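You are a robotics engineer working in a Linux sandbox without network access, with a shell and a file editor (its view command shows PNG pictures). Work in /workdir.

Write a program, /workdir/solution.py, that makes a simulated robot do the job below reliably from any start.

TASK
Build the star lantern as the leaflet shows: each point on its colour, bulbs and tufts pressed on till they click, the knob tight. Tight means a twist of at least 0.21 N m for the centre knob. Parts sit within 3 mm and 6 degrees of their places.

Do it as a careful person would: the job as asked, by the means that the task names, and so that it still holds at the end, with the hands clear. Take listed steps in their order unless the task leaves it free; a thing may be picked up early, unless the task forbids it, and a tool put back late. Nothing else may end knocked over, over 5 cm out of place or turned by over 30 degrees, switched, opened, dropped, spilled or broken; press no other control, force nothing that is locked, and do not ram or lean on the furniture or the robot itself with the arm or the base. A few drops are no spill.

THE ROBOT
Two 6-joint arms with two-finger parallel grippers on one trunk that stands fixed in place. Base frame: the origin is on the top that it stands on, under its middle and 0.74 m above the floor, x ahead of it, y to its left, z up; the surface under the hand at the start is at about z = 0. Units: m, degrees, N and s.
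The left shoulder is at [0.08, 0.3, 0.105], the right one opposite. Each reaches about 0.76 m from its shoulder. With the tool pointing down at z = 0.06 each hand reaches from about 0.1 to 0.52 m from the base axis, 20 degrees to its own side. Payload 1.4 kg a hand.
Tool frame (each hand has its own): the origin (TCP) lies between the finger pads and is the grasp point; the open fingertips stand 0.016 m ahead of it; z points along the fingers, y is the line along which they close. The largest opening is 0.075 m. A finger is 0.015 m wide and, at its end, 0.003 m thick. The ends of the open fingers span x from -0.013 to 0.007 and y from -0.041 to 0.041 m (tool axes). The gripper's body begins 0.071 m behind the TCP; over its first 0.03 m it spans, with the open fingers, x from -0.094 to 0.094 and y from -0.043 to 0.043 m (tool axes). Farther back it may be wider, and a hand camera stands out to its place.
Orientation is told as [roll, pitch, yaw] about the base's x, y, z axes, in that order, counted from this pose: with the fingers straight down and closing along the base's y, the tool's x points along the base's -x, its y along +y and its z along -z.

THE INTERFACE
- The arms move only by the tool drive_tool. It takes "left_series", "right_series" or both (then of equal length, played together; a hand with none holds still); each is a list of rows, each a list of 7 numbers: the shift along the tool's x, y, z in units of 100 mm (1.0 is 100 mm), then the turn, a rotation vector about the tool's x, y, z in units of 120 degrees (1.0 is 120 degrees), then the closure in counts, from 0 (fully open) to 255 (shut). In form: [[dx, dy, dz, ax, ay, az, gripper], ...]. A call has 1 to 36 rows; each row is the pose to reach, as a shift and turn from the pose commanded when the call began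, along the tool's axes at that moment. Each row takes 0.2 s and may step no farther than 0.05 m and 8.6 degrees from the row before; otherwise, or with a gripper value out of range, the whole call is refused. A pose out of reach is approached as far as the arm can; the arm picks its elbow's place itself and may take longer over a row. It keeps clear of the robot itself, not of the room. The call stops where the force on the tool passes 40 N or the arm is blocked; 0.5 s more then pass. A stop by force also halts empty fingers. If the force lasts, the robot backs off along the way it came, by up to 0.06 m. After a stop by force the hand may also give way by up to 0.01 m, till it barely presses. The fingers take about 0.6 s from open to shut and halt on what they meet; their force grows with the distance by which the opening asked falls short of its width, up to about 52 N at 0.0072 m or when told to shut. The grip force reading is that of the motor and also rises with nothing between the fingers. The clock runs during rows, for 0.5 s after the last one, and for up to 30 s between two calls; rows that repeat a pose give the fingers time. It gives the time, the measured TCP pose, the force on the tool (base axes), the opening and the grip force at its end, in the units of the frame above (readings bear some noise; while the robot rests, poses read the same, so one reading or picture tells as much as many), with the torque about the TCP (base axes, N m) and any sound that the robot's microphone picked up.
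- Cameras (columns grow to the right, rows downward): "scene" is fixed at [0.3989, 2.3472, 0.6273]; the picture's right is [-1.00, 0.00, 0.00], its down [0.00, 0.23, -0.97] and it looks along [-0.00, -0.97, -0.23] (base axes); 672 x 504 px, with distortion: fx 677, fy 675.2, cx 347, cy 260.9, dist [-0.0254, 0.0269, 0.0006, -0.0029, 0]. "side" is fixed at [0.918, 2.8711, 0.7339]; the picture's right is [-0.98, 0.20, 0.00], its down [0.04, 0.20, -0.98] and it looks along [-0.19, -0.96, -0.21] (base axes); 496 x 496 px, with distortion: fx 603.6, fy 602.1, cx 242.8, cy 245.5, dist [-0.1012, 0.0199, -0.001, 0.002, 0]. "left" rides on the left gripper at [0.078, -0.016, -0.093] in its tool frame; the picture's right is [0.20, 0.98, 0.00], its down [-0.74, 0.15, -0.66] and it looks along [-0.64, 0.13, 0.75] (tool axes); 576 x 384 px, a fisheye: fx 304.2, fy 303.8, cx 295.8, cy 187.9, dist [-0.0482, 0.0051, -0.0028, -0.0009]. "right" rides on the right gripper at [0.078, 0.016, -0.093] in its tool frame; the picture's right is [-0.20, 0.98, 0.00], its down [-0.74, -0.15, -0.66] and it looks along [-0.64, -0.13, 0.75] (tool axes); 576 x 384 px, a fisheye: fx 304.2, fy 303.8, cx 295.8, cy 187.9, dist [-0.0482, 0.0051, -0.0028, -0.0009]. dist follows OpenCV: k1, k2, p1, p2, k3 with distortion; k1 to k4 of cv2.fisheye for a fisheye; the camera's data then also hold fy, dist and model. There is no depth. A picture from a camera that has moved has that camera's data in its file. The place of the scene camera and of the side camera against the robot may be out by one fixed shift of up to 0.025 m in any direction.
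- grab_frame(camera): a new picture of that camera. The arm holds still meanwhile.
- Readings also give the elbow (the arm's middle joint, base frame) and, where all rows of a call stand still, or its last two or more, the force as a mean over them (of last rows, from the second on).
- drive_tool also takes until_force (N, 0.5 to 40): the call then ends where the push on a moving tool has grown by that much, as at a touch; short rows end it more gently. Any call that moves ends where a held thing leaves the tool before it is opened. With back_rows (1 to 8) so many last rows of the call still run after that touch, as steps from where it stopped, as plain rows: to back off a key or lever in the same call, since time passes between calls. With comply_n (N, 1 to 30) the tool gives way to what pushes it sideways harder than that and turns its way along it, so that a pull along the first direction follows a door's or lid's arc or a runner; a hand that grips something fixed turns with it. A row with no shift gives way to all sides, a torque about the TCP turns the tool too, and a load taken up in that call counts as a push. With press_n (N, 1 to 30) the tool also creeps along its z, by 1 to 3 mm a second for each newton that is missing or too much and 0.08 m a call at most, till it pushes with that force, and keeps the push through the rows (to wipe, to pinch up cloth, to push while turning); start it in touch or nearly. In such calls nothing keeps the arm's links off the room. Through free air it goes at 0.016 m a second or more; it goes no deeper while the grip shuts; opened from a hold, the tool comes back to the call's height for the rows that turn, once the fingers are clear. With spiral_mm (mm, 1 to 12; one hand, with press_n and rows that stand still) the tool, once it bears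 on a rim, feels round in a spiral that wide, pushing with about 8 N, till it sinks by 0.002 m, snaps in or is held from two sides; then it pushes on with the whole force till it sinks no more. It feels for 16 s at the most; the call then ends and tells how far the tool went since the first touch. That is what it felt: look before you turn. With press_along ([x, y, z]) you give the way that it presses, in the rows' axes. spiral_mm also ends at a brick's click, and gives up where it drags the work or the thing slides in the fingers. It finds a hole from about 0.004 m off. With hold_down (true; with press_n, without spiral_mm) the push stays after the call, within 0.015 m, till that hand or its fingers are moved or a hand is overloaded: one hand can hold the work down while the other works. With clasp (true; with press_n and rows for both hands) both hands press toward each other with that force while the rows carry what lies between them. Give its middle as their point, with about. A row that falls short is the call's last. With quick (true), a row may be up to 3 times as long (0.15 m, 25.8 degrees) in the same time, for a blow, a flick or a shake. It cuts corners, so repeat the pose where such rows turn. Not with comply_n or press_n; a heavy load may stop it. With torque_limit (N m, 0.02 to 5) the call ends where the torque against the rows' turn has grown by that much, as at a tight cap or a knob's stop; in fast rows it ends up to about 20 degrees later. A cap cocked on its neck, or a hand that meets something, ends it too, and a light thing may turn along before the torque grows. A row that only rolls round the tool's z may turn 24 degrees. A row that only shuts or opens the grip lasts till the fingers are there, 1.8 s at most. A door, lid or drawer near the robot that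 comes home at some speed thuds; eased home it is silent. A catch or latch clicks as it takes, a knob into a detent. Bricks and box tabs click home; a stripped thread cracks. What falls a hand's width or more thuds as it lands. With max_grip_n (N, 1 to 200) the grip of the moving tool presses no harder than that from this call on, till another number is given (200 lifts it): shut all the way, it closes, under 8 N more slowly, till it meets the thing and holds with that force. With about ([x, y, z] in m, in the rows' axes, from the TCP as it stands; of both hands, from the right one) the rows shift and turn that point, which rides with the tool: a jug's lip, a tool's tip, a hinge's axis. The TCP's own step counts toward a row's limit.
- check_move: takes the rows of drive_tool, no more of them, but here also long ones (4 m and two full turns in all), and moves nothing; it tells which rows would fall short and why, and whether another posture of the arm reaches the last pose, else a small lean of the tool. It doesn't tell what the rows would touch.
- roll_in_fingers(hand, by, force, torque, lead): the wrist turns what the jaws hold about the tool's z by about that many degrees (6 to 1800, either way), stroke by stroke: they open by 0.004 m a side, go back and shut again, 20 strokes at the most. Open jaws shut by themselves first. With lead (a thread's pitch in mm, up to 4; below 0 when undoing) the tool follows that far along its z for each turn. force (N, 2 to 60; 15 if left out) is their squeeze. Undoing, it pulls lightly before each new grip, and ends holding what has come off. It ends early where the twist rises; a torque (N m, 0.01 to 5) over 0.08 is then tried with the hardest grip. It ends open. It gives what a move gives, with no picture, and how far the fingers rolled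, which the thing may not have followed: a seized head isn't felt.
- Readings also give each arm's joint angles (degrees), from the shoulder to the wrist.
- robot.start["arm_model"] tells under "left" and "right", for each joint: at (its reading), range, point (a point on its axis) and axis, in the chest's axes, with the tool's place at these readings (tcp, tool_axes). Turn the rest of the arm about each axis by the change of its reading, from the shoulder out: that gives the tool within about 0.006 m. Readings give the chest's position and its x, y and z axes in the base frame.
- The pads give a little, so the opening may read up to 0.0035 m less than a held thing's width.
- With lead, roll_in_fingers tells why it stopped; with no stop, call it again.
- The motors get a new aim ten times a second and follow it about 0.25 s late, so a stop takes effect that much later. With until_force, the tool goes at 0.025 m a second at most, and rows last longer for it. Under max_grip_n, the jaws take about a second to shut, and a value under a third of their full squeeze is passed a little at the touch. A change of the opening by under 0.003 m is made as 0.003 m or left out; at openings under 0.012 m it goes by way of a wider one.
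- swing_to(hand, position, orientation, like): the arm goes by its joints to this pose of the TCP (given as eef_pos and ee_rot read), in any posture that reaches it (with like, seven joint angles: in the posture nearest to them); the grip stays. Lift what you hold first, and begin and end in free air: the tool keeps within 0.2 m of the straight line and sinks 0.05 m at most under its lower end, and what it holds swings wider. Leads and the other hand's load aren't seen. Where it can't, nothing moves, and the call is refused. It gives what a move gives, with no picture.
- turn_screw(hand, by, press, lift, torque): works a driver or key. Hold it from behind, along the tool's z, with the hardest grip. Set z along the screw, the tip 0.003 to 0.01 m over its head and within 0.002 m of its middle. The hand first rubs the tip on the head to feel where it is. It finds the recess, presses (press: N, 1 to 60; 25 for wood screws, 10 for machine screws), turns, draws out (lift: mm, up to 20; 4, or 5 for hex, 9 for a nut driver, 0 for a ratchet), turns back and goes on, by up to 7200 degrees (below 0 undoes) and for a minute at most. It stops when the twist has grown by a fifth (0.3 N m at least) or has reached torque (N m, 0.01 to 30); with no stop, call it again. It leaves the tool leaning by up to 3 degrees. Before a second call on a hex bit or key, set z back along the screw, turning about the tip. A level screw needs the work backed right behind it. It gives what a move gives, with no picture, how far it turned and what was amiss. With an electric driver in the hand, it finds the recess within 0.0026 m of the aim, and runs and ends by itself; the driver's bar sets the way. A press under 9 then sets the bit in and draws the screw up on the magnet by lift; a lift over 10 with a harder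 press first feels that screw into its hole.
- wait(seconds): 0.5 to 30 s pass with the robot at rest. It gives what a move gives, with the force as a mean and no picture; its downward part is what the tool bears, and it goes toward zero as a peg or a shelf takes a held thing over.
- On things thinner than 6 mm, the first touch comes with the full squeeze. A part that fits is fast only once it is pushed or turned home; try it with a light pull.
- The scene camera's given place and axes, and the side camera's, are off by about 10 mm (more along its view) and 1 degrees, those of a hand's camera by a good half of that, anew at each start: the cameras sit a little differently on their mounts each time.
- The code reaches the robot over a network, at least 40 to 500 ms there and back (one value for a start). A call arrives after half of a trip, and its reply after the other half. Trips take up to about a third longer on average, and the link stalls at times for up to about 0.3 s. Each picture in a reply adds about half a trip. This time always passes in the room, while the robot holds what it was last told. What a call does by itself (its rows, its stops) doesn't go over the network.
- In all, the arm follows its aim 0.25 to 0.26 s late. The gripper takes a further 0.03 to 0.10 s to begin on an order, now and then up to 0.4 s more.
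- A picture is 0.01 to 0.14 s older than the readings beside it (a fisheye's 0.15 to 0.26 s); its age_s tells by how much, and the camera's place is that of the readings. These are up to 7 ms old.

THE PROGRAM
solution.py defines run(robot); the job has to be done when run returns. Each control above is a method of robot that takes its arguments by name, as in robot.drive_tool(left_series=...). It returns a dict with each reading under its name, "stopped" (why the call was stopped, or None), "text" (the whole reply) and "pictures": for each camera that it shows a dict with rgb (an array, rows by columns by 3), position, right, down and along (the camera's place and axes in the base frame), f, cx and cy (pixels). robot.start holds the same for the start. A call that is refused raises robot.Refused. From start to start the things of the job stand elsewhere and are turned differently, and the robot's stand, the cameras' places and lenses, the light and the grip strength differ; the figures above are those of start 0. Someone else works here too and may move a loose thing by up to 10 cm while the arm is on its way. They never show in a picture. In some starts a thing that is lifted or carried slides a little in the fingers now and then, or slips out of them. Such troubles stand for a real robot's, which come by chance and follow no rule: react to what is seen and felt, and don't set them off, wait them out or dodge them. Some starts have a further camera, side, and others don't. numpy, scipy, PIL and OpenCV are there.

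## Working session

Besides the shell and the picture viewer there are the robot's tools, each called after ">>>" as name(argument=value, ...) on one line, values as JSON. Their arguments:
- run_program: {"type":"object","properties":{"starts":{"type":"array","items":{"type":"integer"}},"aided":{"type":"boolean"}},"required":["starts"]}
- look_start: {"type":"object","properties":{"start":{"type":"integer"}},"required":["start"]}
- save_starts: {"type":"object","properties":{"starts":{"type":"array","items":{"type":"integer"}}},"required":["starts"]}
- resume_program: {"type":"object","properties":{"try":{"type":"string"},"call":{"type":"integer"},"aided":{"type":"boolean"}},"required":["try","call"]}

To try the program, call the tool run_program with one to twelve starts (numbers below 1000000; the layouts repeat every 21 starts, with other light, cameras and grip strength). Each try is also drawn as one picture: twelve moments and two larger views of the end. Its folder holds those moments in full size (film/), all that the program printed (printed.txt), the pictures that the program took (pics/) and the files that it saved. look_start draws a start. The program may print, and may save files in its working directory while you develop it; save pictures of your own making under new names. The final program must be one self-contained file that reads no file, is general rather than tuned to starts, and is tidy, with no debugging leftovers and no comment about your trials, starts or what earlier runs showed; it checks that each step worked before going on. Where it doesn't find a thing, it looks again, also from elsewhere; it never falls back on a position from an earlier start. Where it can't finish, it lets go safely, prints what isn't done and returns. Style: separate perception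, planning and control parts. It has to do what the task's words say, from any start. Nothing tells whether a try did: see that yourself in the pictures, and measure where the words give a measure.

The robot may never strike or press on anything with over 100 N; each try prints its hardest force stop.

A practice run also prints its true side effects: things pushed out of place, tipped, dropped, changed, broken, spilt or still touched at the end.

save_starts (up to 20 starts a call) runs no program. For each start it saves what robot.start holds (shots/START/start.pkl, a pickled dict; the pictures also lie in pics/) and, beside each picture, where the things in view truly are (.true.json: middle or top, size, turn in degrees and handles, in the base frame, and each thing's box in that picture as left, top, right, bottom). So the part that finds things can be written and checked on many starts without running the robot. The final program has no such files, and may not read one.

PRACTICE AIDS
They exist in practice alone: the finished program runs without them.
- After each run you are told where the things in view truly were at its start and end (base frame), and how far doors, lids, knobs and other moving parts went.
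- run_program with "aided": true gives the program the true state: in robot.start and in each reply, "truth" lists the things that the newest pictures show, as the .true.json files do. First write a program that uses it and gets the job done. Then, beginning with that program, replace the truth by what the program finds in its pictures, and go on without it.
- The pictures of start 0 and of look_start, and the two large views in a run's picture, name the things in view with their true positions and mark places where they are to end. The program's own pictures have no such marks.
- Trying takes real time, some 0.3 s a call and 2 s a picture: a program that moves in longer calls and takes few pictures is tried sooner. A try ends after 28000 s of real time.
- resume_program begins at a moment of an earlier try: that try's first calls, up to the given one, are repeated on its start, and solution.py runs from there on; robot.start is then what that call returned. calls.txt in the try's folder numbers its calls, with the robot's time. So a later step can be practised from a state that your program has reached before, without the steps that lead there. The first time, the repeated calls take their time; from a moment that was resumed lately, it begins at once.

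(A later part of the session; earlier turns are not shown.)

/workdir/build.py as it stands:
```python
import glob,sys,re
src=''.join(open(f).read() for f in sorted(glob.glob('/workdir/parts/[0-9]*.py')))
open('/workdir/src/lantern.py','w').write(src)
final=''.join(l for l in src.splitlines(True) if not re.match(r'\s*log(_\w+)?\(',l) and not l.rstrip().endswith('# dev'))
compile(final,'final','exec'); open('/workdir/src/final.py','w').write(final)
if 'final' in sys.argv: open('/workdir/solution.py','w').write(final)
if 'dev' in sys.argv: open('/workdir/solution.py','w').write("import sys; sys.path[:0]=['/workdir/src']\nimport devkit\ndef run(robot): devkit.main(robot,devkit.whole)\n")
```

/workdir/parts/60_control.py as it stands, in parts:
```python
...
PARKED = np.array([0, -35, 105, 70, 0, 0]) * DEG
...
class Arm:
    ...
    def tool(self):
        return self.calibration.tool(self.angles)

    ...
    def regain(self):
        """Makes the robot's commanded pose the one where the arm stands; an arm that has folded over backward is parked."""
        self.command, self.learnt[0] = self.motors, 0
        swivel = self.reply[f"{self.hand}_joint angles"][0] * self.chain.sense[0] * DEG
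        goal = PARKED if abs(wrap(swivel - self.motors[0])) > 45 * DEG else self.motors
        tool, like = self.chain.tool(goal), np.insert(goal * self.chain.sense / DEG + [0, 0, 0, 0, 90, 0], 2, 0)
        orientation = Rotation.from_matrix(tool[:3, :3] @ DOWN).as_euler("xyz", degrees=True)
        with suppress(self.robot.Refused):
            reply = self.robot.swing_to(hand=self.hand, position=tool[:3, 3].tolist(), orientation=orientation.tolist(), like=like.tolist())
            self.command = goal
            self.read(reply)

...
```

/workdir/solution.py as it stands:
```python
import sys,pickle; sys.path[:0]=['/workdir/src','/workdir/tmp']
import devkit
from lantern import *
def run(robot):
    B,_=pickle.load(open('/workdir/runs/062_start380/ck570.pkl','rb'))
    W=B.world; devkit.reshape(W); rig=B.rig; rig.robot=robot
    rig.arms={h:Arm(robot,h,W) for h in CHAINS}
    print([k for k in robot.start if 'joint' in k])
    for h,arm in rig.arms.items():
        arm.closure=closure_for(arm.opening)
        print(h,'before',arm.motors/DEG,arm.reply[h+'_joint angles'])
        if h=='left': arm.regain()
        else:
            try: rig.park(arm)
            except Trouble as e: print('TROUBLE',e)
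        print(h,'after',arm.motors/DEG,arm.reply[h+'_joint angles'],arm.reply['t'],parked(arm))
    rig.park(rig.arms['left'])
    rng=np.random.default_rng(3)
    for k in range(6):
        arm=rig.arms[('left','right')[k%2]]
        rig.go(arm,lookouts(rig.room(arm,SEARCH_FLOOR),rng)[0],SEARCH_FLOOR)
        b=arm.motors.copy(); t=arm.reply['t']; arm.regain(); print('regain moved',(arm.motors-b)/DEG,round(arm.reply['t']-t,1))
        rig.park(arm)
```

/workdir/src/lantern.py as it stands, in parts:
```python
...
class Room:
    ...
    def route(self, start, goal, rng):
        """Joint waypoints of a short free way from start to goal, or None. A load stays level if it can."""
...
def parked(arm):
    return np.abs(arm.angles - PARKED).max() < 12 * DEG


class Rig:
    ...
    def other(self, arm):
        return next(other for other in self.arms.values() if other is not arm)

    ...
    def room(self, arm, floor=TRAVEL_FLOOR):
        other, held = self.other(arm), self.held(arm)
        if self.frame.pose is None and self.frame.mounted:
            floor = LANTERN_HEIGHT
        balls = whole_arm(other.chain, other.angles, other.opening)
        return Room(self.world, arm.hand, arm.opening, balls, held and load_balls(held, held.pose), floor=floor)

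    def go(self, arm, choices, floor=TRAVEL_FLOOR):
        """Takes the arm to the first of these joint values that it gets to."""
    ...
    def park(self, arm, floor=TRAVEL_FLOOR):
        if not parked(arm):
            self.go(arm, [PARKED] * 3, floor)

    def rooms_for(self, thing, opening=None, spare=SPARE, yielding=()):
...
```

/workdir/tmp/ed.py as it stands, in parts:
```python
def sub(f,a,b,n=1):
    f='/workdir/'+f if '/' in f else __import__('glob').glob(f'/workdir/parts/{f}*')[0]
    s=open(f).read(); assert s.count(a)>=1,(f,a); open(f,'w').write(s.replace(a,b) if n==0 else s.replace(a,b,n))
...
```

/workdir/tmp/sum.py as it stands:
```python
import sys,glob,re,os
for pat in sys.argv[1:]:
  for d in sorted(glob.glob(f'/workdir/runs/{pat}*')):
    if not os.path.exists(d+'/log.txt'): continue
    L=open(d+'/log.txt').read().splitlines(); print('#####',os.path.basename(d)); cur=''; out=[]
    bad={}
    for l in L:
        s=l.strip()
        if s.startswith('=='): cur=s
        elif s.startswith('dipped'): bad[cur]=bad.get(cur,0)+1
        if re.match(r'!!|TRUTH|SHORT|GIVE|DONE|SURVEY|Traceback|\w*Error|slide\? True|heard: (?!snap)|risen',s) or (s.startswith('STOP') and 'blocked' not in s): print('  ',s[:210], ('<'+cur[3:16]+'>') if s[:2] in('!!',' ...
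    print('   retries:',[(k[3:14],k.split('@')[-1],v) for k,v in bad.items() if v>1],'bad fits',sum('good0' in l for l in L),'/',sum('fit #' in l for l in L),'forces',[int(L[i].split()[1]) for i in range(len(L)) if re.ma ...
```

```bash
cd /workdir && cat > tmp/e_park.py <<'EOF'
from ed import *
sub('65','''        if not parked(arm):
            self.go(arm, [PARKED] * 3, floor)
''','''        """Takes an arm out of the way; the other one first if that bars its way."""
        if parked(arm):
            return
        if not parked(self.other(arm)) and self.room(arm, floor).route(arm.angles, PARKED, self.rng) is None:
            with suppress(Trouble):
                self.go(self.other(arm), [PARKED] * 3, floor)
        self.go(arm, [PARKED] * 3, floor)
''')
sub('60','''            reply = self.robot.swing_to(hand=self.hand, position=tool[:3, 3].tolist(), orientation=orientation.tolist(), like=like.tolist())
''','''            reply = self.robot.swing_to(hand=self.hand, position=list(tool[:3, 3]), orientation=list(orientation), like=list(like))
''')
EOF
cd tmp && python e_park.py && cd .. && sed -i 's/position=list(tool\[:3, 3\]), orientation=list(orientation), like=list(like))/position=place.tolist(), orientation=turned.tolist(), like=like.tolist())/; s/        orientation = Rotation.from_matrix(tool\[:3, :3\] @ DOWN).as_euler("xyz", degrees=True)/        place, turned = tool[:3, 3], Rotation.from_matrix(tool[:3, :3] @ DOWN).as_euler("xyz", degrees=True)/' parts/60_control.py && sed -n 115,129p parts/60_control.py && python build.py final && python tmp/lint.py && python build.py dev
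```

```text
    def regain(self):
        """Makes the robot's commanded pose the one where the arm stands; an arm that has folded over backward is parked."""
        self.command, self.learnt[0] = self.motors, 0
        swivel = self.reply[f"{self.hand}_joint angles"][0] * self.chain.sense[0] * DEG
        goal = PARKED if abs(wrap(swivel - self.motors[0])) > 45 * DEG else self.motors
        tool, like = self.chain.tool(goal), np.insert(goal * self.chain.sense / DEG + [0, 0, 0, 0, 90, 0], 2, 0)
        place, turned = tool[:3, 3], Rotation.from_matrix(tool[:3, :3] @ DOWN).as_euler("xyz", degrees=True)
        with suppress(self.robot.Refused):
            reply = self.robot.swing_to(hand=self.hand, position=place.tolist(), orientation=turned.tolist(), like=like.tolist())
            self.command = goal
            self.read(reply)

    def command_for(self, angles, sense=0, load=0.0):
        """The command that brings the links to angles, each moving in its sense, against a load on the joints."""
undefined []
2840 lines; longest 137 over 140: 0 over 120: 84
['        red, green, blue = cv2.split(np.log(self.image + 8))']
```

>>> run_program(starts=[390,391,392,393,394,395,396,397,398,399,400,401])

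```text
start 390: the program ran to its end; ended at 1609 s after 961 calls; force stops 0; side effects: none; picture: runs/065_start390/film.png
truly, at the start (base frame, m): star frame middle [0.477, 0.145, 0.039], turned -131.0 degrees; red star point middle [0.649, 0.384, 0.032], turned 42.0 degrees; yellow star point middle [0.355, -0.054, 0.032], turned -41.0 degrees; green star point middle [0.727, 0.279, 0.032], turned 28.0 degrees; blue star point middle [0.431, 0.434, 0.032], turned 56.0 degrees; white star point middle [0.337, -0.203, 0.032], turned -63.0 degrees; centre rosette middle [0.185, -0.153, 0.009], turned -137.0 degrees; lantern bulb middle [0.186, 0.188, 0.022], turned -123.0 degrees; lantern bulb middle [0.163, 0.153, 0.022], turned -123.0 degrees; lantern bulb middle [0.14, 0.118, 0.022], turned -123.0 degrees; lantern bulb middle [0.118, 0.083, 0.022], turned -123.0 degrees; lantern bulb middle [0.095, 0.048, 0.022], turned -123.0 degrees; tinsel tuft middle [0.281, 0.049, 0.014], turned -140.0 degrees; tinsel tuft middle [0.218, 0.076, 0.014], turned -145.0 degrees; tinsel tuft middle [0.217, -0.038, 0.014], turned -137.0 degrees; tinsel tuft middle [0.116, -0.019, 0.014], turned -175.0 degrees
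truly, at the end (base frame, m): star frame middle [0.437, 0.164, 0.039], turned -132.0 degrees; red star point middle [0.496, 0.112, 0.038], turned -42.0 degrees; yellow star point middle [0.399, 0.091, 0.038], turned -114.0 degrees; green star point middle [0.348, 0.177, 0.038], turned 174.0 degrees; blue star point middle [0.414, 0.25, 0.038], turned 102.0 degrees; white star point middle [0.504, 0.21, 0.038], turned 30.0 degrees; centre rosette middle [0.432, 0.167, 0.062], turned -74.0 degrees; lantern bulb middle [0.366, 0.175, 0.03], turned -158.0 degrees; tinsel tuft middle [0.461, 0.036, 0.025], turned -128.0 degrees; tinsel tuft middle [0.331, 0.258, 0.025], turned -97.0 degrees; tinsel tuft middle [0.566, 0.155, 0.025], turned -66.0 degrees; tinsel tuft middle [0.315, 0.1, 0.025], turned -130.0 degrees; tinsel tuft middle [0.486, 0.292, 0.025], turned -109.0 degrees; centre knob middle [0.432, 0.168, 0.081], turned 160.0 degrees; bulb block middle [0.141, 0.119, 0.008], turned -123.0 degrees

start 391: the program ran to its end; ended at 1531 s after 911 calls; force stops 0; side effects: none; picture: runs/065_start391/film.png
truly, at the start (base frame, m): star frame middle [0.43, 0.185, 0.039], turned -135.0 degrees; red star point middle [0.627, 0.355, 0.032], turned 50.0 degrees; yellow star point middle [0.41, -0.091, 0.032], turned -48.0 degrees; green star point middle [0.728, 0.297, 0.032], turned 50.0 degrees; blue star point middle [0.525, 0.491, 0.032], turned 31.0 degrees; white star point middle [0.275, -0.119, 0.032], turned -53.0 degrees; centre rosette middle [0.169, -0.229, 0.009], turned -138.0 degrees; tinsel tuft middle [0.285, 0.066, 0.014], turned -123.0 degrees; tinsel tuft middle [0.279, -0.009, 0.014], turned -136.0 degrees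; tinsel tuft middle [0.218, -0.031, 0.014], turned -140.0 degrees; tinsel tuft middle [0.185, -0.065, 0.014], turned -136.0 degrees; tinsel tuft middle [0.104, -0.101, 0.014], turned -143.0 degrees; centre knob middle [0.038, -0.087, 0.011], turned -123.0 degrees; bulb block middle [0.167, 0.059, 0.008], turned -152.0 degrees; lantern leaflet middle [0.724, 0.024, 0.133], turned -140.0 degrees
truly, at the end (base frame, m): star frame middle [0.43, 0.185, 0.039], turned -135.0 degrees; red star point middle [0.486, 0.13, 0.038], turned -45.0 degrees; yellow star point middle [0.388, 0.115, 0.038], turned -117.0 degrees; green star point middle [0.342, 0.204, 0.038], turned 171.0 degrees; blue star point middle [0.413, 0.274, 0.038], turned 99.0 degrees; white star point middle [0.501, 0.228, 0.038], turned 27.0 degrees; centre rosette middle [0.425, 0.19, 0.062], turned -34.0 degrees; tinsel tuft middle [0.559, 0.169, 0.025], turned -71.0 degrees; tinsel tuft middle [0.446, 0.057, 0.025], turned -112.0 degrees; tinsel tuft middle [0.33, 0.285, 0.025], turned -66.0 degrees; tinsel tuft middle [0.487, 0.31, 0.025], turned -44.0 degrees; tinsel tuft middle [0.305, 0.129, 0.025], turned -72.0 degrees; centre knob middle [0.425, 0.19, 0.081], turned 122.0 degrees; bulb block middle [0.166, 0.061, 0.008], turned -151.0 degrees

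start 392: the program ran to its end; ended at 1505 s after 846 calls; force stops 0; side effects: none; picture: runs/065_start392/film.png
truly, at the start (base frame, m): star frame middle [0.298, 0.363, 0.039], turned -91.0 degrees; red star point middle [0.29, 0.613, 0.032], turned 96.0 degrees; yellow star point middle [0.389, 0.147, 0.032], turned -1.0 degrees; green star point middle [0.458, 0.635, 0.032], turned 69.0 degrees; blue star point middle [0.171, 0.614, 0.032], turned 103.0 degrees; white star point middle [0.356, 0.019, 0.032], turned 0.0 degrees; centre rosette middle [0.406, -0.125, 0.009], turned -73.0 degrees; tinsel tuft middle [0.265, 0.181, 0.014], turned -91.0 degrees; tinsel tuft middle [0.245, 0.023, 0.014], turned -78.0 degrees; tinsel tuft middle [0.215, -0.029, 0.014], turned -107.0 degrees; tinsel tuft middle [0.273, -0.065, 0.014], turned -69.0 degrees; lantern leaflet middle [0.578, 0.286, 0.133], turned -87.0 degrees; bulb block middle [0.124, 0.061, 0.008], turned -83.0 degrees
truly, at the end (base frame, m): star frame middle [0.294, 0.446, 0.039], turned -90.0 degrees; red star point middle [0.373, 0.445, 0.038], turned 0.0 degrees; yellow star point middle [0.313, 0.365, 0.038], turned -72.0 degrees; green star point middle [0.219, 0.397, 0.038], turned -144.0 degrees; blue star point middle [0.219, 0.497, 0.038], turned 144.0 degrees; white star point middle [0.314, 0.526, 0.038], turned 72.0 degrees; centre rosette middle [0.287, 0.446, 0.062], turned -1.0 degrees; tinsel tuft middle [0.397, 0.524, 0.025], turned -54.0 degrees; tinsel tuft middle [0.246, 0.574, 0.025], turned -19.0 degrees; tinsel tuft middle [0.152, 0.446, 0.025], turned -18.0 degrees; tinsel tuft middle [0.245, 0.318, 0.025], turned -20.0 degrees; tinsel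 tuft middle [0.396, 0.366, 0.025], turned -16.0 degrees; centre knob middle [0.287, 0.446, 0.081], turned -92.0 degrees; lantern leaflet middle [0.578, 0.286, 0.133], turned -87.0 degrees; bulb block middle [0.124, 0.063, 0.008], turned -83.0 degrees

start 393: the program ran to its end; ended at 1783 s after 895 calls; force stops 0; side effects: none; picture: runs/065_start393/film.png
truly, at the start (base frame, m): star frame middle [0.481, 0.167, 0.039], turned -138.0 degrees; red star point middle [0.634, 0.386, 0.032], turned 45.0 degrees; yellow star point middle [0.353, -0.049, 0.032], turned -45.0 degrees; green star point middle [0.731, 0.309, 0.032], turned 24.0 degrees; blue star point middle [0.569, 0.481, 0.032], turned 30.0 degrees; white star point middle [0.358, -0.207, 0.032], turned -55.0 degrees; centre rosette middle [0.215, -0.124, 0.009], turned -122.0 degrees; tinsel tuft middle [0.311, 0.071, 0.014], turned -124.0 degrees; tinsel tuft middle [0.204, -0.016, 0.014], turned -135.0 degrees; tinsel tuft middle [0.167, -0.058, 0.014], turned -135.0 degrees; centre knob middle [0.087, -0.123, 0.011], turned -141.0 degrees; bulb block middle [0.172, 0.035, 0.008], turned -141.0 degrees; lantern leaflet middle [0.687, -0.018, 0.133], turned -135.0 degrees
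truly, at the end (base frame, m): star frame middle [0.45, 0.21, 0.039], turned -140.0 degrees; red star point middle [0.501, 0.15, 0.038], turned -49.0 degrees; yellow star point middle [0.401, 0.143, 0.038], turned -121.0 degrees; green star point middle [0.364, 0.235, 0.038], turned 166.0 degrees; blue star point middle [0.439, 0.3, 0.038], turned 94.0 degrees; white star point middle [0.524, 0.247, 0.038], turned 22.0 degrees; centre rosette middle [0.446, 0.215, 0.062], turned -66.0 degrees; tinsel tuft middle [0.577, 0.183, 0.025], turned -79.0 degrees; tinsel tuft middle [0.516, 0.33, 0.025], turned -79.0 degrees; tinsel tuft middle [0.456, 0.081, 0.025], turned -99.0 degrees; tinsel tuft middle [0.358, 0.318, 0.025], turned -65.0 degrees; centre knob middle [0.445, 0.215, 0.081], turned -157.0 degrees; bulb block middle [0.172, 0.035, 0.008], turned -141.0 degrees

start 394: the program ran to its end; ended at 2108 s after 1085 calls; force stops 0; side effects: none; picture: runs/065_start394/film.png
truly, at the start (base frame, m): star frame middle [0.482, -0.041, 0.039], turned 179.0 degrees; red star point middle [0.789, -0.043, 0.032], turned 5.0 degrees; yellow star point middle [0.265, -0.116, 0.032], turned -98.0 degrees; green star point middle [0.761, -0.168, 0.032], turned -3.0 degrees; blue star point middle [0.757, 0.083, 0.032], turned -2.0 degrees; white star point middle [0.146, -0.122, 0.032], turned -91.0 degrees; centre rosette middle [0.038, -0.117, 0.009], turned 169.0 degrees; lantern bulb middle [0.357, 0.162, 0.022], turned 163.0 degrees; lantern bulb middle [0.317, 0.175, 0.022], turned 163.0 degrees; lantern bulb middle [0.277, 0.187, 0.022], turned 163.0 degrees; tinsel tuft middle [0.286, 0.031, 0.014], turned 165.0 degrees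; tinsel tuft middle [0.23, 0.052, 0.014], turned -167.0 degrees; tinsel tuft middle [0.222, 0.005, 0.014], turned 171.0 degrees; tinsel tuft middle [0.172, 0.094, 0.014], turned -155.0 degrees; tinsel tuft middle [0.103, 0.09, 0.014], turned 144.0 degrees; lantern leaflet middle [0.533, -0.336, 0.133], turned 179.0 degrees
truly, at the end (base frame, m): star frame middle [0.468, -0.055, 0.039], turned 179.0 degrees; red star point middle [0.467, -0.134, 0.038], turned -91.0 degrees; yellow star point middle [0.388, -0.073, 0.038], turned -163.0 degrees; green star point middle [0.42, 0.022, 0.038], turned 124.0 degrees; blue star point middle [0.521, 0.019, 0.038], turned 53.0 degrees; white star point middle [0.548, -0.076, 0.038], turned -20.0 degrees; centre rosette middle [0.468, -0.048, 0.062], turned 18.0 degrees; lantern bulb middle [0.531, -0.07, 0.03], turned 128.0 degrees; lantern bulb middle [0.509, 0.004, 0.03], turned 139.0 degrees; tinsel tuft middle [0.598, -0.009, 0.025], turned 166.0 degrees; tinsel tuft middle [0.546, -0.159, 0.025], turned 152.0 degrees; tinsel tuft middle [0.471, 0.087, 0.025], turned -160.0 degrees; tinsel tuft middle [0.387, -0.156, 0.025], turned 152.0 degrees; tinsel tuft middle [0.341, -0.004, 0.025], turned 76.0 degrees; centre knob middle [0.469, -0.048, 0.081], turned -29.0 degrees; bulb block middle [0.277, 0.187, 0.008], turned 163.0 degrees

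start 395: the program ran to its end; ended at 1585 s after 923 calls; force stops 0; side effects: none; picture: runs/065_start395/film.png
truly, at the start (base frame, m): star frame middle [0.453, 0.193, 0.039], turned -136.0 degrees; red star point middle [0.618, 0.364, 0.032], turned 42.0 degrees; yellow star point middle [0.392, -0.067, 0.032], turned -52.0 degrees; green star point middle [0.739, 0.31, 0.032], turned 46.0 degrees; blue star point middle [0.534, 0.46, 0.032], turned 56.0 degrees; white star point middle [0.308, -0.142, 0.032], turned -40.0 degrees; centre rosette middle [0.151, -0.208, 0.009], turned -161.0 degrees; lantern bulb middle [0.234, 0.254, 0.022], turned -134.0 degrees; lantern bulb middle [0.205, 0.224, 0.022], turned -134.0 degrees; lantern bulb middle [0.176, 0.194, 0.022], turned -134.0 degrees; lantern bulb middle [0.146, 0.164, 0.022], turned -134.0 degrees; lantern bulb middle [0.117, 0.134, 0.022], turned -134.0 degrees; tinsel tuft middle [0.272, 0.105, 0.014], turned -172.0 degrees; tinsel tuft middle [0.189, 0.074, 0.014], turned -131.0 degrees; tinsel tuft middle [0.251, 0.047, 0.014], turned -147.0 degrees; tinsel tuft middle [0.174, -0.063, 0.014], turned -113.0 degrees
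truly, at the end (base frame, m): star frame middle [0.451, 0.194, 0.039], turned -136.0 degrees; red star point middle [0.506, 0.137, 0.038], turned -46.0 degrees; yellow star point middle [0.407, 0.124, 0.038], turned -118.0 degrees; green star point middle [0.364, 0.213, 0.038], turned 170.0 degrees; blue star point middle [0.435, 0.282, 0.038], turned 98.0 degrees; white star point middle [0.523, 0.235, 0.038], turned 26.0 degrees; centre rosette middle [0.446, 0.198, 0.062], turned -71.0 degrees; lantern bulb middle [0.506, 0.227, 0.03], turned -169.0 degrees; lantern bulb middle [0.416, 0.14, 0.03], turned -177.0 degrees; lantern bulb middle [0.382, 0.21, 0.03], turned -145.0 degrees; lantern bulb middle [0.437, 0.264, 0.03], turned -127.0 degrees; lantern bulb middle [0.492, 0.151, 0.03], turned -118.0 degrees; tinsel tuft middle [0.465, 0.065, 0.025], turned -164.0 degrees; tinsel tuft middle [0.353, 0.295, 0.025], turned -57.0 degrees; tinsel tuft middle [0.51, 0.318, 0.025], turned -84.0 degrees; tinsel tuft middle [0.325, 0.139, 0.025], turned -71.0 degrees

start 396: the program ran to its end; ended at 2208 s after 1075 calls; force stops 0; side effects: none; picture: runs/065_start396/film.png
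truly, at the start (base frame, m): star frame middle [0.474, 0.164, 0.039], turned -135.0 degrees; red star point middle [0.623, 0.349, 0.032], turned 47.0 degrees; yellow star point middle [0.373, -0.058, 0.032], turned -50.0 degrees; green star point middle [0.707, 0.268, 0.032], turned 28.0 degrees; blue star point middle [0.41, 0.441, 0.032], turned 68.0 degrees; white star point middle [0.295, -0.143, 0.032], turned -58.0 degrees; centre rosette middle [0.174, -0.245, 0.009], turned -159.0 degrees; lantern bulb middle [0.216, 0.138, 0.022], turned -135.0 degrees; lantern bulb middle [0.187, 0.109, 0.022], turned -135.0 degrees; lantern bulb middle [0.157, 0.079, 0.022], turned -135.0 degrees; lantern bulb middle [0.127, 0.049, 0.022], turned -135.0 degrees; lantern bulb middle [0.097, 0.02, 0.022], turned -135.0 degrees; tinsel tuft middle [0.312, 0.039, 0.014], turned -154.0 degrees; tinsel tuft middle [0.248, 0.025, 0.014], turned -134.0 degrees; tinsel tuft middle [0.26, 0.08, 0.014], turned -124.0 degrees; tinsel tuft middle [0.145, -0.026, 0.014], turned -156.0 degrees
truly, at the end (base frame, m): star frame middle [0.447, 0.18, 0.039], turned -136.0 degrees; red star point middle [0.501, 0.122, 0.038], turned -46.0 degrees; yellow star point middle [0.402, 0.11, 0.038], turned -118.0 degrees; green star point middle [0.359, 0.199, 0.038], turned 169.0 degrees; blue star point middle [0.431, 0.268, 0.038], turned 97.0 degrees; white star point middle [0.518, 0.22, 0.038], turned 25.0 degrees; centre rosette middle [0.442, 0.185, 0.062], turned -42.0 degrees; lantern bulb middle [0.434, 0.25, 0.03], turned -157.0 degrees; lantern bulb middle [0.378, 0.196, 0.03], turned -129.0 degrees; lantern bulb middle [0.411, 0.126, 0.03], turned -120.0 degrees; lantern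 bulb middle [0.502, 0.213, 0.03], turned -79.0 degrees; lantern bulb middle [0.488, 0.137, 0.03], turned 14.0 degrees; tinsel tuft middle [0.46, 0.051, 0.025], turned -131.0 degrees; tinsel tuft middle [0.349, 0.282, 0.025], turned -75.0 degrees; tinsel tuft middle [0.507, 0.303, 0.025], turned -76.0 degrees; tinsel tuft middle [0.575, 0.16, 0.025], turned -48.0 degrees

start 397: the program ran to its end; ended at 2449 s after 1083 calls; force stops 2, the hardest at 40 N; side effects: none; picture: runs/065_start397/film.png
truly, at the start (base frame, m): star frame middle [0.501, -0.072, 0.039], turned -178.0 degrees; red star point middle [0.8, -0.033, 0.032], turned 5.0 degrees; yellow star point middle [0.273, -0.143, 0.032], turned -101.0 degrees; green star point middle [0.752, -0.177, 0.032], turned 12.0 degrees; blue star point middle [0.729, 0.172, 0.032], turned 2.0 degrees; white star point middle [0.153, -0.136, 0.032], turned -98.0 degrees; centre rosette middle [-0.001, -0.12, 0.009], turned -160.0 degrees; lantern bulb middle [0.252, 0.166, 0.022], turned -158.0 degrees; lantern bulb middle [0.213, 0.15, 0.022], turned -158.0 degrees; lantern bulb middle [0.175, 0.134, 0.022], turned -158.0 degrees; lantern bulb middle [0.136, 0.118, 0.022], turned -158.0 degrees; lantern bulb middle [0.097, 0.102, 0.022], turned -158.0 degrees; tinsel tuft middle [0.422, 0.123, 0.014], turned -155.0 degrees; tinsel tuft middle [0.312, -0.017, 0.014], turned 154.0 degrees; tinsel tuft middle [0.197, 0.045, 0.014], turned 163.0 degrees; tinsel tuft middle [0.125, 0.047, 0.014], turned -167.0 degrees
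truly, at the end (base frame, m): star frame middle [0.473, 0.169, 0.039], turned -180.0 degrees; red star point middle [0.472, 0.09, 0.038], turned -90.0 degrees; yellow star point middle [0.394, 0.149, 0.038], turned -162.0 degrees; green star point middle [0.423, 0.244, 0.038], turned 126.0 degrees; blue star point middle [0.522, 0.243, 0.038], turned 54.0 degrees; white star point middle [0.552, 0.149, 0.038], turned -18.0 degrees; centre rosette middle [0.473, 0.175, 0.062], turned 155.0 degrees; lantern bulb middle [0.536, 0.155, 0.03], turned 170.0 degrees; lantern bulb middle [0.512, 0.229, 0.03], turned 151.0 degrees; lantern bulb middle [0.434, 0.228, 0.03], turned 162.0 degrees; lantern bulb middle [0.41, 0.155, 0.03], turned 116.0 degrees; lantern bulb middle [0.473, 0.109, 0.03], turned 113.0 degrees; tinsel tuft middle [0.473, 0.31, 0.025], turned -155.0 degrees; tinsel tuft middle [0.601, 0.217, 0.025], turned 171.0 degrees; tinsel tuft middle [0.552, 0.066, 0.025], turned -161.0 degrees; tinsel tuft middle [0.344, 0.217, 0.025], turned -110.0 degrees

start 398: the program ran to its end; ended at 3057 s after 1414 calls; force stops 0; side effects: none; picture: runs/065_start398/film.png
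truly, at the start (base frame, m): star frame middle [0.456, 0.14, 0.039], turned -135.0 degrees; red star point middle [0.62, 0.336, 0.032], turned 48.0 degrees; yellow star point middle [0.335, -0.066, 0.032], turned -54.0 degrees; green star point middle [0.691, 0.242, 0.032], turned 26.0 degrees; blue star point middle [0.514, 0.439, 0.032], turned 24.0 degrees; white star point middle [0.264, -0.148, 0.032], turned -41.0 degrees; centre rosette middle [0.193, -0.279, 0.009], turned -156.0 degrees; lantern bulb middle [0.209, 0.098, 0.022], turned -136.0 degrees; lantern bulb middle [0.179, 0.069, 0.022], turned -136.0 degrees; lantern bulb middle [0.148, 0.04, 0.022], turned -136.0 degrees; lantern bulb middle [0.118, 0.011, 0.022], turned -136.0 degrees; lantern bulb middle [0.088, -0.018, 0.022], turned -136.0 degrees; tinsel tuft middle [0.268, 0.027, 0.014], turned -114.0 degrees; tinsel tuft middle [0.213, -0.01, 0.014], turned -138.0 degrees; tinsel tuft middle [0.192, -0.061, 0.014], turned -125.0 degrees; tinsel tuft middle [0.115, -0.085, 0.014], turned -144.0 degrees
truly, at the end (base frame, m): star frame middle [0.428, 0.141, 0.039], turned -136.0 degrees; red star point middle [0.482, 0.085, 0.038], turned -46.0 degrees; yellow star point middle [0.384, 0.071, 0.038], turned -118.0 degrees; green star point middle [0.341, 0.16, 0.038], turned 170.0 degrees; blue star point middle [0.411, 0.23, 0.038], turned 98.0 degrees; white star point middle [0.499, 0.183, 0.038], turned 26.0 degrees; centre rosette middle [0.423, 0.146, 0.062], turned -49.0 degrees; lantern bulb middle [0.47, 0.098, 0.03], turned -122.0 degrees; lantern bulb middle [0.393, 0.087, 0.03], turned -104.0 degrees; lantern bulb middle [0.483, 0.175, 0.03], turned -66.0 degrees; lantern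 bulb middle [0.414, 0.211, 0.03], turned -53.0 degrees; lantern bulb middle [0.358, 0.157, 0.03], turned -159.0 degrees; tinsel tuft middle [0.557, 0.123, 0.025], turned -93.0 degrees; tinsel tuft middle [0.443, 0.012, 0.025], turned -113.0 degrees; tinsel tuft middle [0.486, 0.265, 0.025], turned -51.0 degrees; tinsel tuft middle [0.329, 0.242, 0.025], turned -38.0 degrees

start 399: the program ran to its end; ended at 1523 s after 856 calls; force stops 0; side effects: none; picture: runs/065_start399/film.png
truly, at the start (base frame, m): star frame middle [0.471, 0.162, 0.039], turned -129.0 degrees; red star point middle [0.639, 0.358, 0.032], turned 45.0 degrees; yellow star point middle [0.35, -0.033, 0.032], turned -42.0 degrees; green star point middle [0.718, 0.282, 0.032], turned 49.0 degrees; blue star point middle [0.531, 0.47, 0.032], turned 47.0 degrees; white star point middle [0.303, -0.145, 0.032], turned -48.0 degrees; centre rosette middle [0.194, -0.241, 0.009], turned -152.0 degrees; lantern bulb middle [0.236, 0.254, 0.022], turned -132.0 degrees; lantern bulb middle [0.208, 0.222, 0.022], turned -132.0 degrees; lantern bulb middle [0.18, 0.191, 0.022], turned -132.0 degrees; lantern bulb middle [0.152, 0.16, 0.022], turned -132.0 degrees; lantern bulb middle [0.125, 0.128, 0.022], turned -132.0 degrees; tinsel tuft middle [0.264, 0.083, 0.014], turned -130.0 degrees; tinsel tuft middle [0.208, 0.046, 0.014], turned -111.0 degrees; tinsel tuft middle [0.239, -0.028, 0.014], turned -138.0 degrees; tinsel tuft middle [0.182, -0.13, 0.014], turned -134.0 degrees
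truly, at the end (base frame, m): star frame middle [0.409, 0.13, 0.039], turned -128.0 degrees; red star point middle [0.471, 0.082, 0.038], turned -38.0 degrees; yellow star point middle [0.375, 0.054, 0.038], turned -110.0 degrees; green star point middle [0.321, 0.137, 0.038], turned 178.0 degrees; blue star point middle [0.381, 0.215, 0.038], turned 106.0 degrees; white star point middle [0.475, 0.182, 0.038], turned 34.0 degrees; centre rosette middle [0.403, 0.134, 0.062], turned -100.0 degrees; lantern bulb middle [0.456, 0.094, 0.03], turned 177.0 degrees; lantern bulb middle [0.338, 0.136, 0.03], turned -146.0 degrees; tinsel tuft middle [0.297, 0.217, 0.025], turned -89.0 degrees; tinsel tuft middle [0.449, 0.261, 0.025], turned -54.0 degrees; tinsel tuft middle [0.539, 0.13, 0.025], turned -107.0 degrees; tinsel tuft middle [0.441, 0.004, 0.025], turned -71.0 degrees; tinsel tuft middle [0.292, 0.058, 0.025], turned -98.0 degrees; centre knob middle [0.404, 0.134, 0.081], turned -132.0 degrees; bulb block middle [0.179, 0.192, 0.008], turned -132.0 degrees

start 400: the program ran to its end; ended at 2291 s after 1127 calls; force stops 0; side effects: none; picture: runs/065_start400/film.png
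truly, at the start (base frame, m): star frame middle [0.51, -0.065, 0.039], turned -179.0 degrees; red star point middle [0.786, -0.045, 0.032], turned 0.0 degrees; yellow star point middle [0.284, -0.149, 0.032], turned -86.0 degrees; green star point middle [0.765, -0.179, 0.032], turned 1.0 degrees; blue star point middle [0.741, 0.077, 0.032], turned 0.0 degrees; white star point middle [0.179, -0.225, 0.032], turned -96.0 degrees; centre rosette middle [0.066, -0.129, 0.009], turned 170.0 degrees; lantern bulb middle [0.313, 0.097, 0.022], turned 158.0 degrees; lantern bulb middle [0.274, 0.113, 0.022], turned 158.0 degrees; lantern bulb middle [0.236, 0.129, 0.022], turned 158.0 degrees; lantern bulb middle [0.197, 0.145, 0.022], turned 158.0 degrees; lantern bulb middle [0.158, 0.161, 0.022], turned 158.0 degrees; tinsel tuft middle [0.298, 0.024, 0.014], turned -151.0 degrees; tinsel tuft middle [0.234, 0.016, 0.014], turned -176.0 degrees; tinsel tuft middle [0.153, 0.041, 0.014], turned 168.0 degrees; tinsel tuft middle [0.154, -0.052, 0.014], turned 166.0 degrees
truly, at the end (base frame, m): star frame middle [0.451, -0.081, 0.039], turned 177.0 degrees; red star point middle [0.447, -0.159, 0.038], turned -93.0 degrees; yellow star point middle [0.369, -0.096, 0.038], turned -166.0 degrees; green star point middle [0.406, -0.003, 0.038], turned 123.0 degrees; blue star point middle [0.504, -0.01, 0.038], turned 51.0 degrees; white star point middle [0.529, -0.105, 0.038], turned -22.0 degrees; centre rosette middle [0.451, -0.075, 0.062], turned 151.0 degrees; lantern bulb middle [0.387, -0.091, 0.03], turned 156.0 degrees; lantern bulb middle [0.493, -0.023, 0.03], turned 118.0 degrees; lantern bulb middle [0.447, -0.14, 0.03], turned 138.0 degrees;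 lantern bulb middle [0.512, -0.099, 0.03], turned 106.0 degrees; lantern bulb middle [0.415, -0.019, 0.03], turned 85.0 degrees; tinsel tuft middle [0.524, -0.188, 0.025], turned -179.0 degrees; tinsel tuft middle [0.581, -0.04, 0.025], turned -163.0 degrees; tinsel tuft middle [0.325, -0.026, 0.025], turned 132.0 degrees; tinsel tuft middle [0.365, -0.179, 0.025], turned 96.0 degrees

start 401: the program ran to its end; ended at 1598 s after 950 calls; force stops 0; side effects: none; picture: runs/065_start401/film.png
truly, at the start (base frame, m): star frame middle [0.475, 0.17, 0.039], turned -130.0 degrees; red star point middle [0.644, 0.362, 0.032], turned 40.0 degrees; yellow star point middle [0.36, -0.051, 0.032], turned -39.0 degrees; green star point middle [0.744, 0.295, 0.032], turned 54.0 degrees; blue star point middle [0.546, 0.474, 0.032], turned 44.0 degrees; white star point middle [0.299, -0.149, 0.032], turned -41.0 degrees; centre rosette middle [0.217, -0.249, 0.009], turned -120.0 degrees; tinsel tuft middle [0.272, 0.061, 0.014], turned -153.0 degrees; tinsel tuft middle [0.245, 0.004, 0.014], turned -136.0 degrees; tinsel tuft middle [0.193, -0.019, 0.014], turned -122.0 degrees; tinsel tuft middle [0.186, -0.11, 0.014], turned -96.0 degrees; bulb block middle [0.133, 0.103, 0.008], turned -159.0 degrees; lantern leaflet middle [0.698, -0.027, 0.133], turned -135.0 degrees
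truly, at the end (base frame, m): star frame middle [0.44, 0.189, 0.039], turned -130.0 degrees; red star point middle [0.5, 0.138, 0.038], turned -40.0 degrees; yellow star point middle [0.403, 0.115, 0.038], turned -112.0 degrees; green star point middle [0.351, 0.199, 0.038], turned 175.0 degrees; blue star point middle [0.415, 0.274, 0.038], turned 104.0 degrees; white star point middle [0.506, 0.237, 0.038], turned 32.0 degrees; centre rosette middle [0.435, 0.193, 0.062], turned -101.0 degrees; tinsel tuft middle [0.486, 0.318, 0.025], turned -114.0 degrees; tinsel tuft middle [0.569, 0.183, 0.025], turned -122.0 degrees; tinsel tuft middle [0.467, 0.062, 0.025], turned -51.0 degrees; tinsel tuft middle [0.332, 0.28, 0.025], turned -30.0 degrees; centre knob middle [0.435, 0.193, 0.081], turned 128.0 degrees; bulb block middle [0.135, 0.103, 0.008], turned -159.0 degrees
```

```bash
cd /workdir && python tmp/sum.py 065 | grep -v "SHORT\|knocked away \[\]\|risen\|SURVEY" | cut -c1-190 | head -120; head -c 300 solution.py
```

```text
##### 065_start390
   !! TROUBLE something is in the way of the tuft @943 <tuft left cos>
   DONE 
   retries: [('tuft left c', '909', 2)] bad fits 4 / 728 forces [22, 22, 16, 27, 27, 16, 10, 10, 10] ['checkpoint 960 left 0 cpu 142']
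##### 065_start391
   DONE 
   retries: [] bad fits 15 / 662 forces [27, 27, 27, 27, 27, 16, 16, 16, 16, 16] ['checkpoint 910 left 0 cpu 165']
##### 065_start392
   slide? True [ 0.5   1.53  0.92 -2.26 -0.69  0.39] <green point l>
   DONE 
   retries: [] bad fits 1 / 625 forces [32, 22, 22, 22, 27, 16, 16, 16, 16, 16] ['checkpoint 845 left 0 cpu 160']
##### 065_start393
   DONE 
   retries: [] bad fits 9 / 625 forces [22, 27, 27, 22, 27, 16, 10, 16, 10, 16] ['checkpoint 894 left 0 cpu 138']
##### 065_start394
   STOP stopped in row 6 (left hand): the held thing left the tool; the commanded pose is now the measured one <blue point le>
   !! TROUBLE stopped in row 6 (left hand): the held thing left the tool; the commanded pose is now the measured one @445 <blue point le>
   slide? True [ 0.43 -0.91 -2.32  1.52  0.5  -0.37] <green point l>
   DONE 
   retries: [('red point l', '322', 2)] bad fits 14 / 813 forces [27, 22, 32, 22, 16, 16, 16, 10, 10, 10] ['checkpoint 1084 left 0 cpu 218']
##### 065_start395
   STOP stopped in row 6 (left hand): the held thing left the tool; the commanded pose is now the measured one <white point l>
   !! TROUBLE stopped in row 6 (left hand): the held thing left the tool; the commanded pose is now the measured one @311 <white point l>
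   STOP stopped in row 8 (left hand): the held thing left the tool; the commanded pose is now the measured one <green point l>
   !! TROUBLE stopped in row 8 (left hand): the held thing left the tool; the commanded pose is now the measured one @453 <green point l>
   DONE 
   retries: [] bad fits 4 / 668 forces [22, 27, 27, 27, 22, 16, 16, 16, 16, 10] ['checkpoint 922 left 0 cpu 200']
##### 065_start396
   !! TROUBLE the bulb is not where it was @238 <bulb left cos>
   !! TROUBLE the tuft is out of reach @1010 <slide left [0>
   DONE 
   retries: [('rosette lef', '576', 2), ('tuft left c', '890', 2), ('tuft left c', '1010', 4)] bad fits 20 / 781 forces [22, 27, 27, 22, 27, 10, 10, 10, 16, 16] ['checkpoint 1074 left 0 cpu 
##### 065_start397
   !! frame moved in survey @21 <>
   STOP stopped in row 5 (left hand): the force on the tool passed its limit at 40 N (the readings are from after the stop); the commanded pose is now the measured one <draw left [ 0>
   !! TROUBLE stopped in row 5 (left hand): the force on the tool passed its limit at 40 N (the readings are from after the stop); the commanded pose is now the measured one @297 <draw left 
   STOP stopped in row 4 (left hand): the force on the tool passed its limit at 40 N (the readings are from after the stop); the commanded pose is now the measured one <draw left [ 0>
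   slide? True [-0.42  1.01  4.78 -0.8  -0.05  0.22] <tuft left cos>
   DONE 
   retries: [] bad fits 25 / 859 forces [27, 22, 27, 16, 22, 10, 16, 16, 10, 16] ['checkpoint 1082 left 0 cpu 228']
##### 065_start398
   !! TROUBLE the bulb is not where it was @223 <bulb right co>
   !! TROUBLE the knob is not to be seen @733 <rosette left >
   !! TROUBLE the knob is not to be seen @810 <rosette left >
   !! TROUBLE there is no free way for the arm @910 <knob right co>
   !! TROUBLE there is no free way for the arm @912 <knob right co>
   slide? True [ 0.34 -3.28  2.8   3.92  0.63 -0.18] <tuft left cos>
   DONE 
   retries: [] bad fits 17 / 1093 forces [27, 22, 22, 27, 22, 10, 10, 16, 16, 10] ['checkpoint 1413 left 0 cpu 826']
##### 065_start399
   DONE 
   retries: [('tuft left c', '760', 4)] bad fits 10 / 663 forces [22, 22, 22, 22, 22, 16, 16, 16, 10, 10] ['checkpoint 855 left 0 cpu 154']
##### 065_start400
   !! TROUBLE there is no free way for the arm @430 <white point r>
   !! TROUBLE there is no free way for the arm @432 <white point r>
   DONE 
   retries: [('rosette rig', '602', 2)] bad fits 22 / 932 forces [22, 22, 27, 27, 22, 16, 10, 16, 16, 10] ['checkpoint 1126 left 0 cpu 258']
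##### 065_start401
   DONE 
   retries: [('green point', '407', 3), ('tuft left c', '844', 2)] bad fits 13 / 726 forces [27, 22, 22, 27, 27, 16, 16, 10, 16, 10] ['checkpoint 948 left 0 cpu 168']
import sys; sys.path[:0]=['/workdir/src']
import devkit
def run(robot): devkit.main(robot,devkit.whole)
```

```bash
cd /workdir && python build.py final && cp -r parts tmp/parts_v13 && grep -n "== \|!!\|SHORT\|STOP\|find \|SURVEY" runs/065_start398/log.txt | awk -F: '$1>0' | cut -c1-200 | sed -n '/SURVEY/p;/== rosette/,/== tighten/p' | head -70; echo ----; grep -n "== \|!!\|SHORT\|STOP" runs/065_start400/log.txt | cut -c1-170 | sed -n '/== white/,/== blue/p'
```

```text
39:SURVEY leaflet [ 0.2 -0.1] 0, red  2, whit 4, blue 2, gree 2, yell 2, rose 4, knob MISSING, tuft 1, tuft 5, tuft 2, tuft 4, tuft 5, bulb 999, bulb 999, bulb 999, bulb 999, bulb 999
685:  == rosette right cost 4.70 pitch 0 [ 0.21 -0.27] [ 0.29 -0.05]  @594
707:  == rosette left cost 0.50 pitch 15 [ 0.28 -0.05]   @620
790:  SHORT False 6.61 53.81 [-0.06  1.57 -0.24 -0.47 -0.74 -0.71] 
801:  !! knocked away [] @691
802:   find knob 12 views [array([277.,  38.,   0.,   0.])] True [ 0.06 -0.03 -0.08] 11s
819:   find knob 4 views [] False [-0.04 -0.07 -0.08] 10s
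836:  SHORT False 11.23 44.56 [ 0.13  0.56  0.2  -0.66 -1.34  0.53] 
842:  !! knocked away [] @716
843:   find knob 24 views [] False [-0.04 -0.05 -0.05] 32s
862:  !! knocked away [] @733
863:   find knob 24 views [] False [-0.03 -0.03 -0.03] 25s
864:  !! TROUBLE the knob is not to be seen @733
883:  !! knocked away [] @761
884:   find knob 12 views [array([-45., -51.,   0.,   0.])] True [0.08 0.08 0.04] 14s
885:   find knob 4 views [] False [-0.01 -0.01 -0.02] 4s
909:  !! knocked away [] @786
910:   find knob 24 views [array([276.,  35.,  21., 180.])] True [0.07 0.06 0.06] 23s
925:   find knob 4 views [] False [-0.12 -0.12 -0.14] 7s
943:  !! knocked away [] @810
944:   find knob 24 views [] False [-0.02 -0.02 -0.06] 30s
945:  !! TROUBLE the knob is not to be seen @810
960:  SHORT False 6.50 43.09 [-0.06  0.63  0.64 -1.72  1.37  0.57] 
962:  !! knocked away [] @839
963:   find knob 12 views [array([276.,  35.,  21., 180.])] True [0.07 0.04 0.04] 8s
979:   find knob 4 views [] False [-0.08 -0.1  -0.1 ] 9s
1002:  !! knocked away [] @863
1003:   find knob 24 views [array([277.,  35.,  21., 180.])] True [ 0.   -0.07 -0.07] 29s
1012:   find knob 4 views [] False [-0.04 -0.06 -0.06] 10s
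1021:  SHORT False 6.29 67.42 [ 0.41 -1.88  0.93 -0.78  0.82 -0.62] 
1030:  !! knocked away [] @888
1031:   find knob 24 views [array([-46., -54.,  -0.,   0.])] True [0.07 0.06 0.06] 32s
1036:   find knob 4 views [array([-46., -51.,   0.,   0.])] True [0.15 0.14 0.14] 2s
1038:  == knob right cost 6.80 pitch 45 [-0.05 -0.05]   @897
1067:  !! TROUBLE there is no free way for the arm @910
1068:  !! TROUBLE there is no free way for the arm @912
1094:  !! knocked away [] @931
1095:   find knob 4 views [array([419., -94.,   0.,   0.])] True [0.16 0.16 0.15] 6s
1106:   find knob 4 views [array([418., -94.,   0.,   0.])] True [0.13 0.13 0.12] 2s
1108:  == slide left [0.46 0.15] [-50.   0.   0.] @939
1144:   find frame 1 views  True [ 0.17 -0.73 -0.73] 2s
1158:  == knob left cost 1.70 pitch 25 [ 0.42 -0.09]   @963
1201:  == tighten left [ 10.  75. 195.] @996
----
445:  == white point right cost 3.10 pitch 25 [ 0.17 -0.21]   @417
476:  !! TROUBLE there is no free way for the arm @430
477:  !! TROUBLE there is no free way for the arm @432
514:  !! knocked away [] @451
526:  == white point right cost 1.90 pitch 40 [ 0.22 -0.09]   @460
580:  == blue point left cost 10.10 pitch 65 [0.72 0.07] [ 0.26 -0.18]  @496
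```

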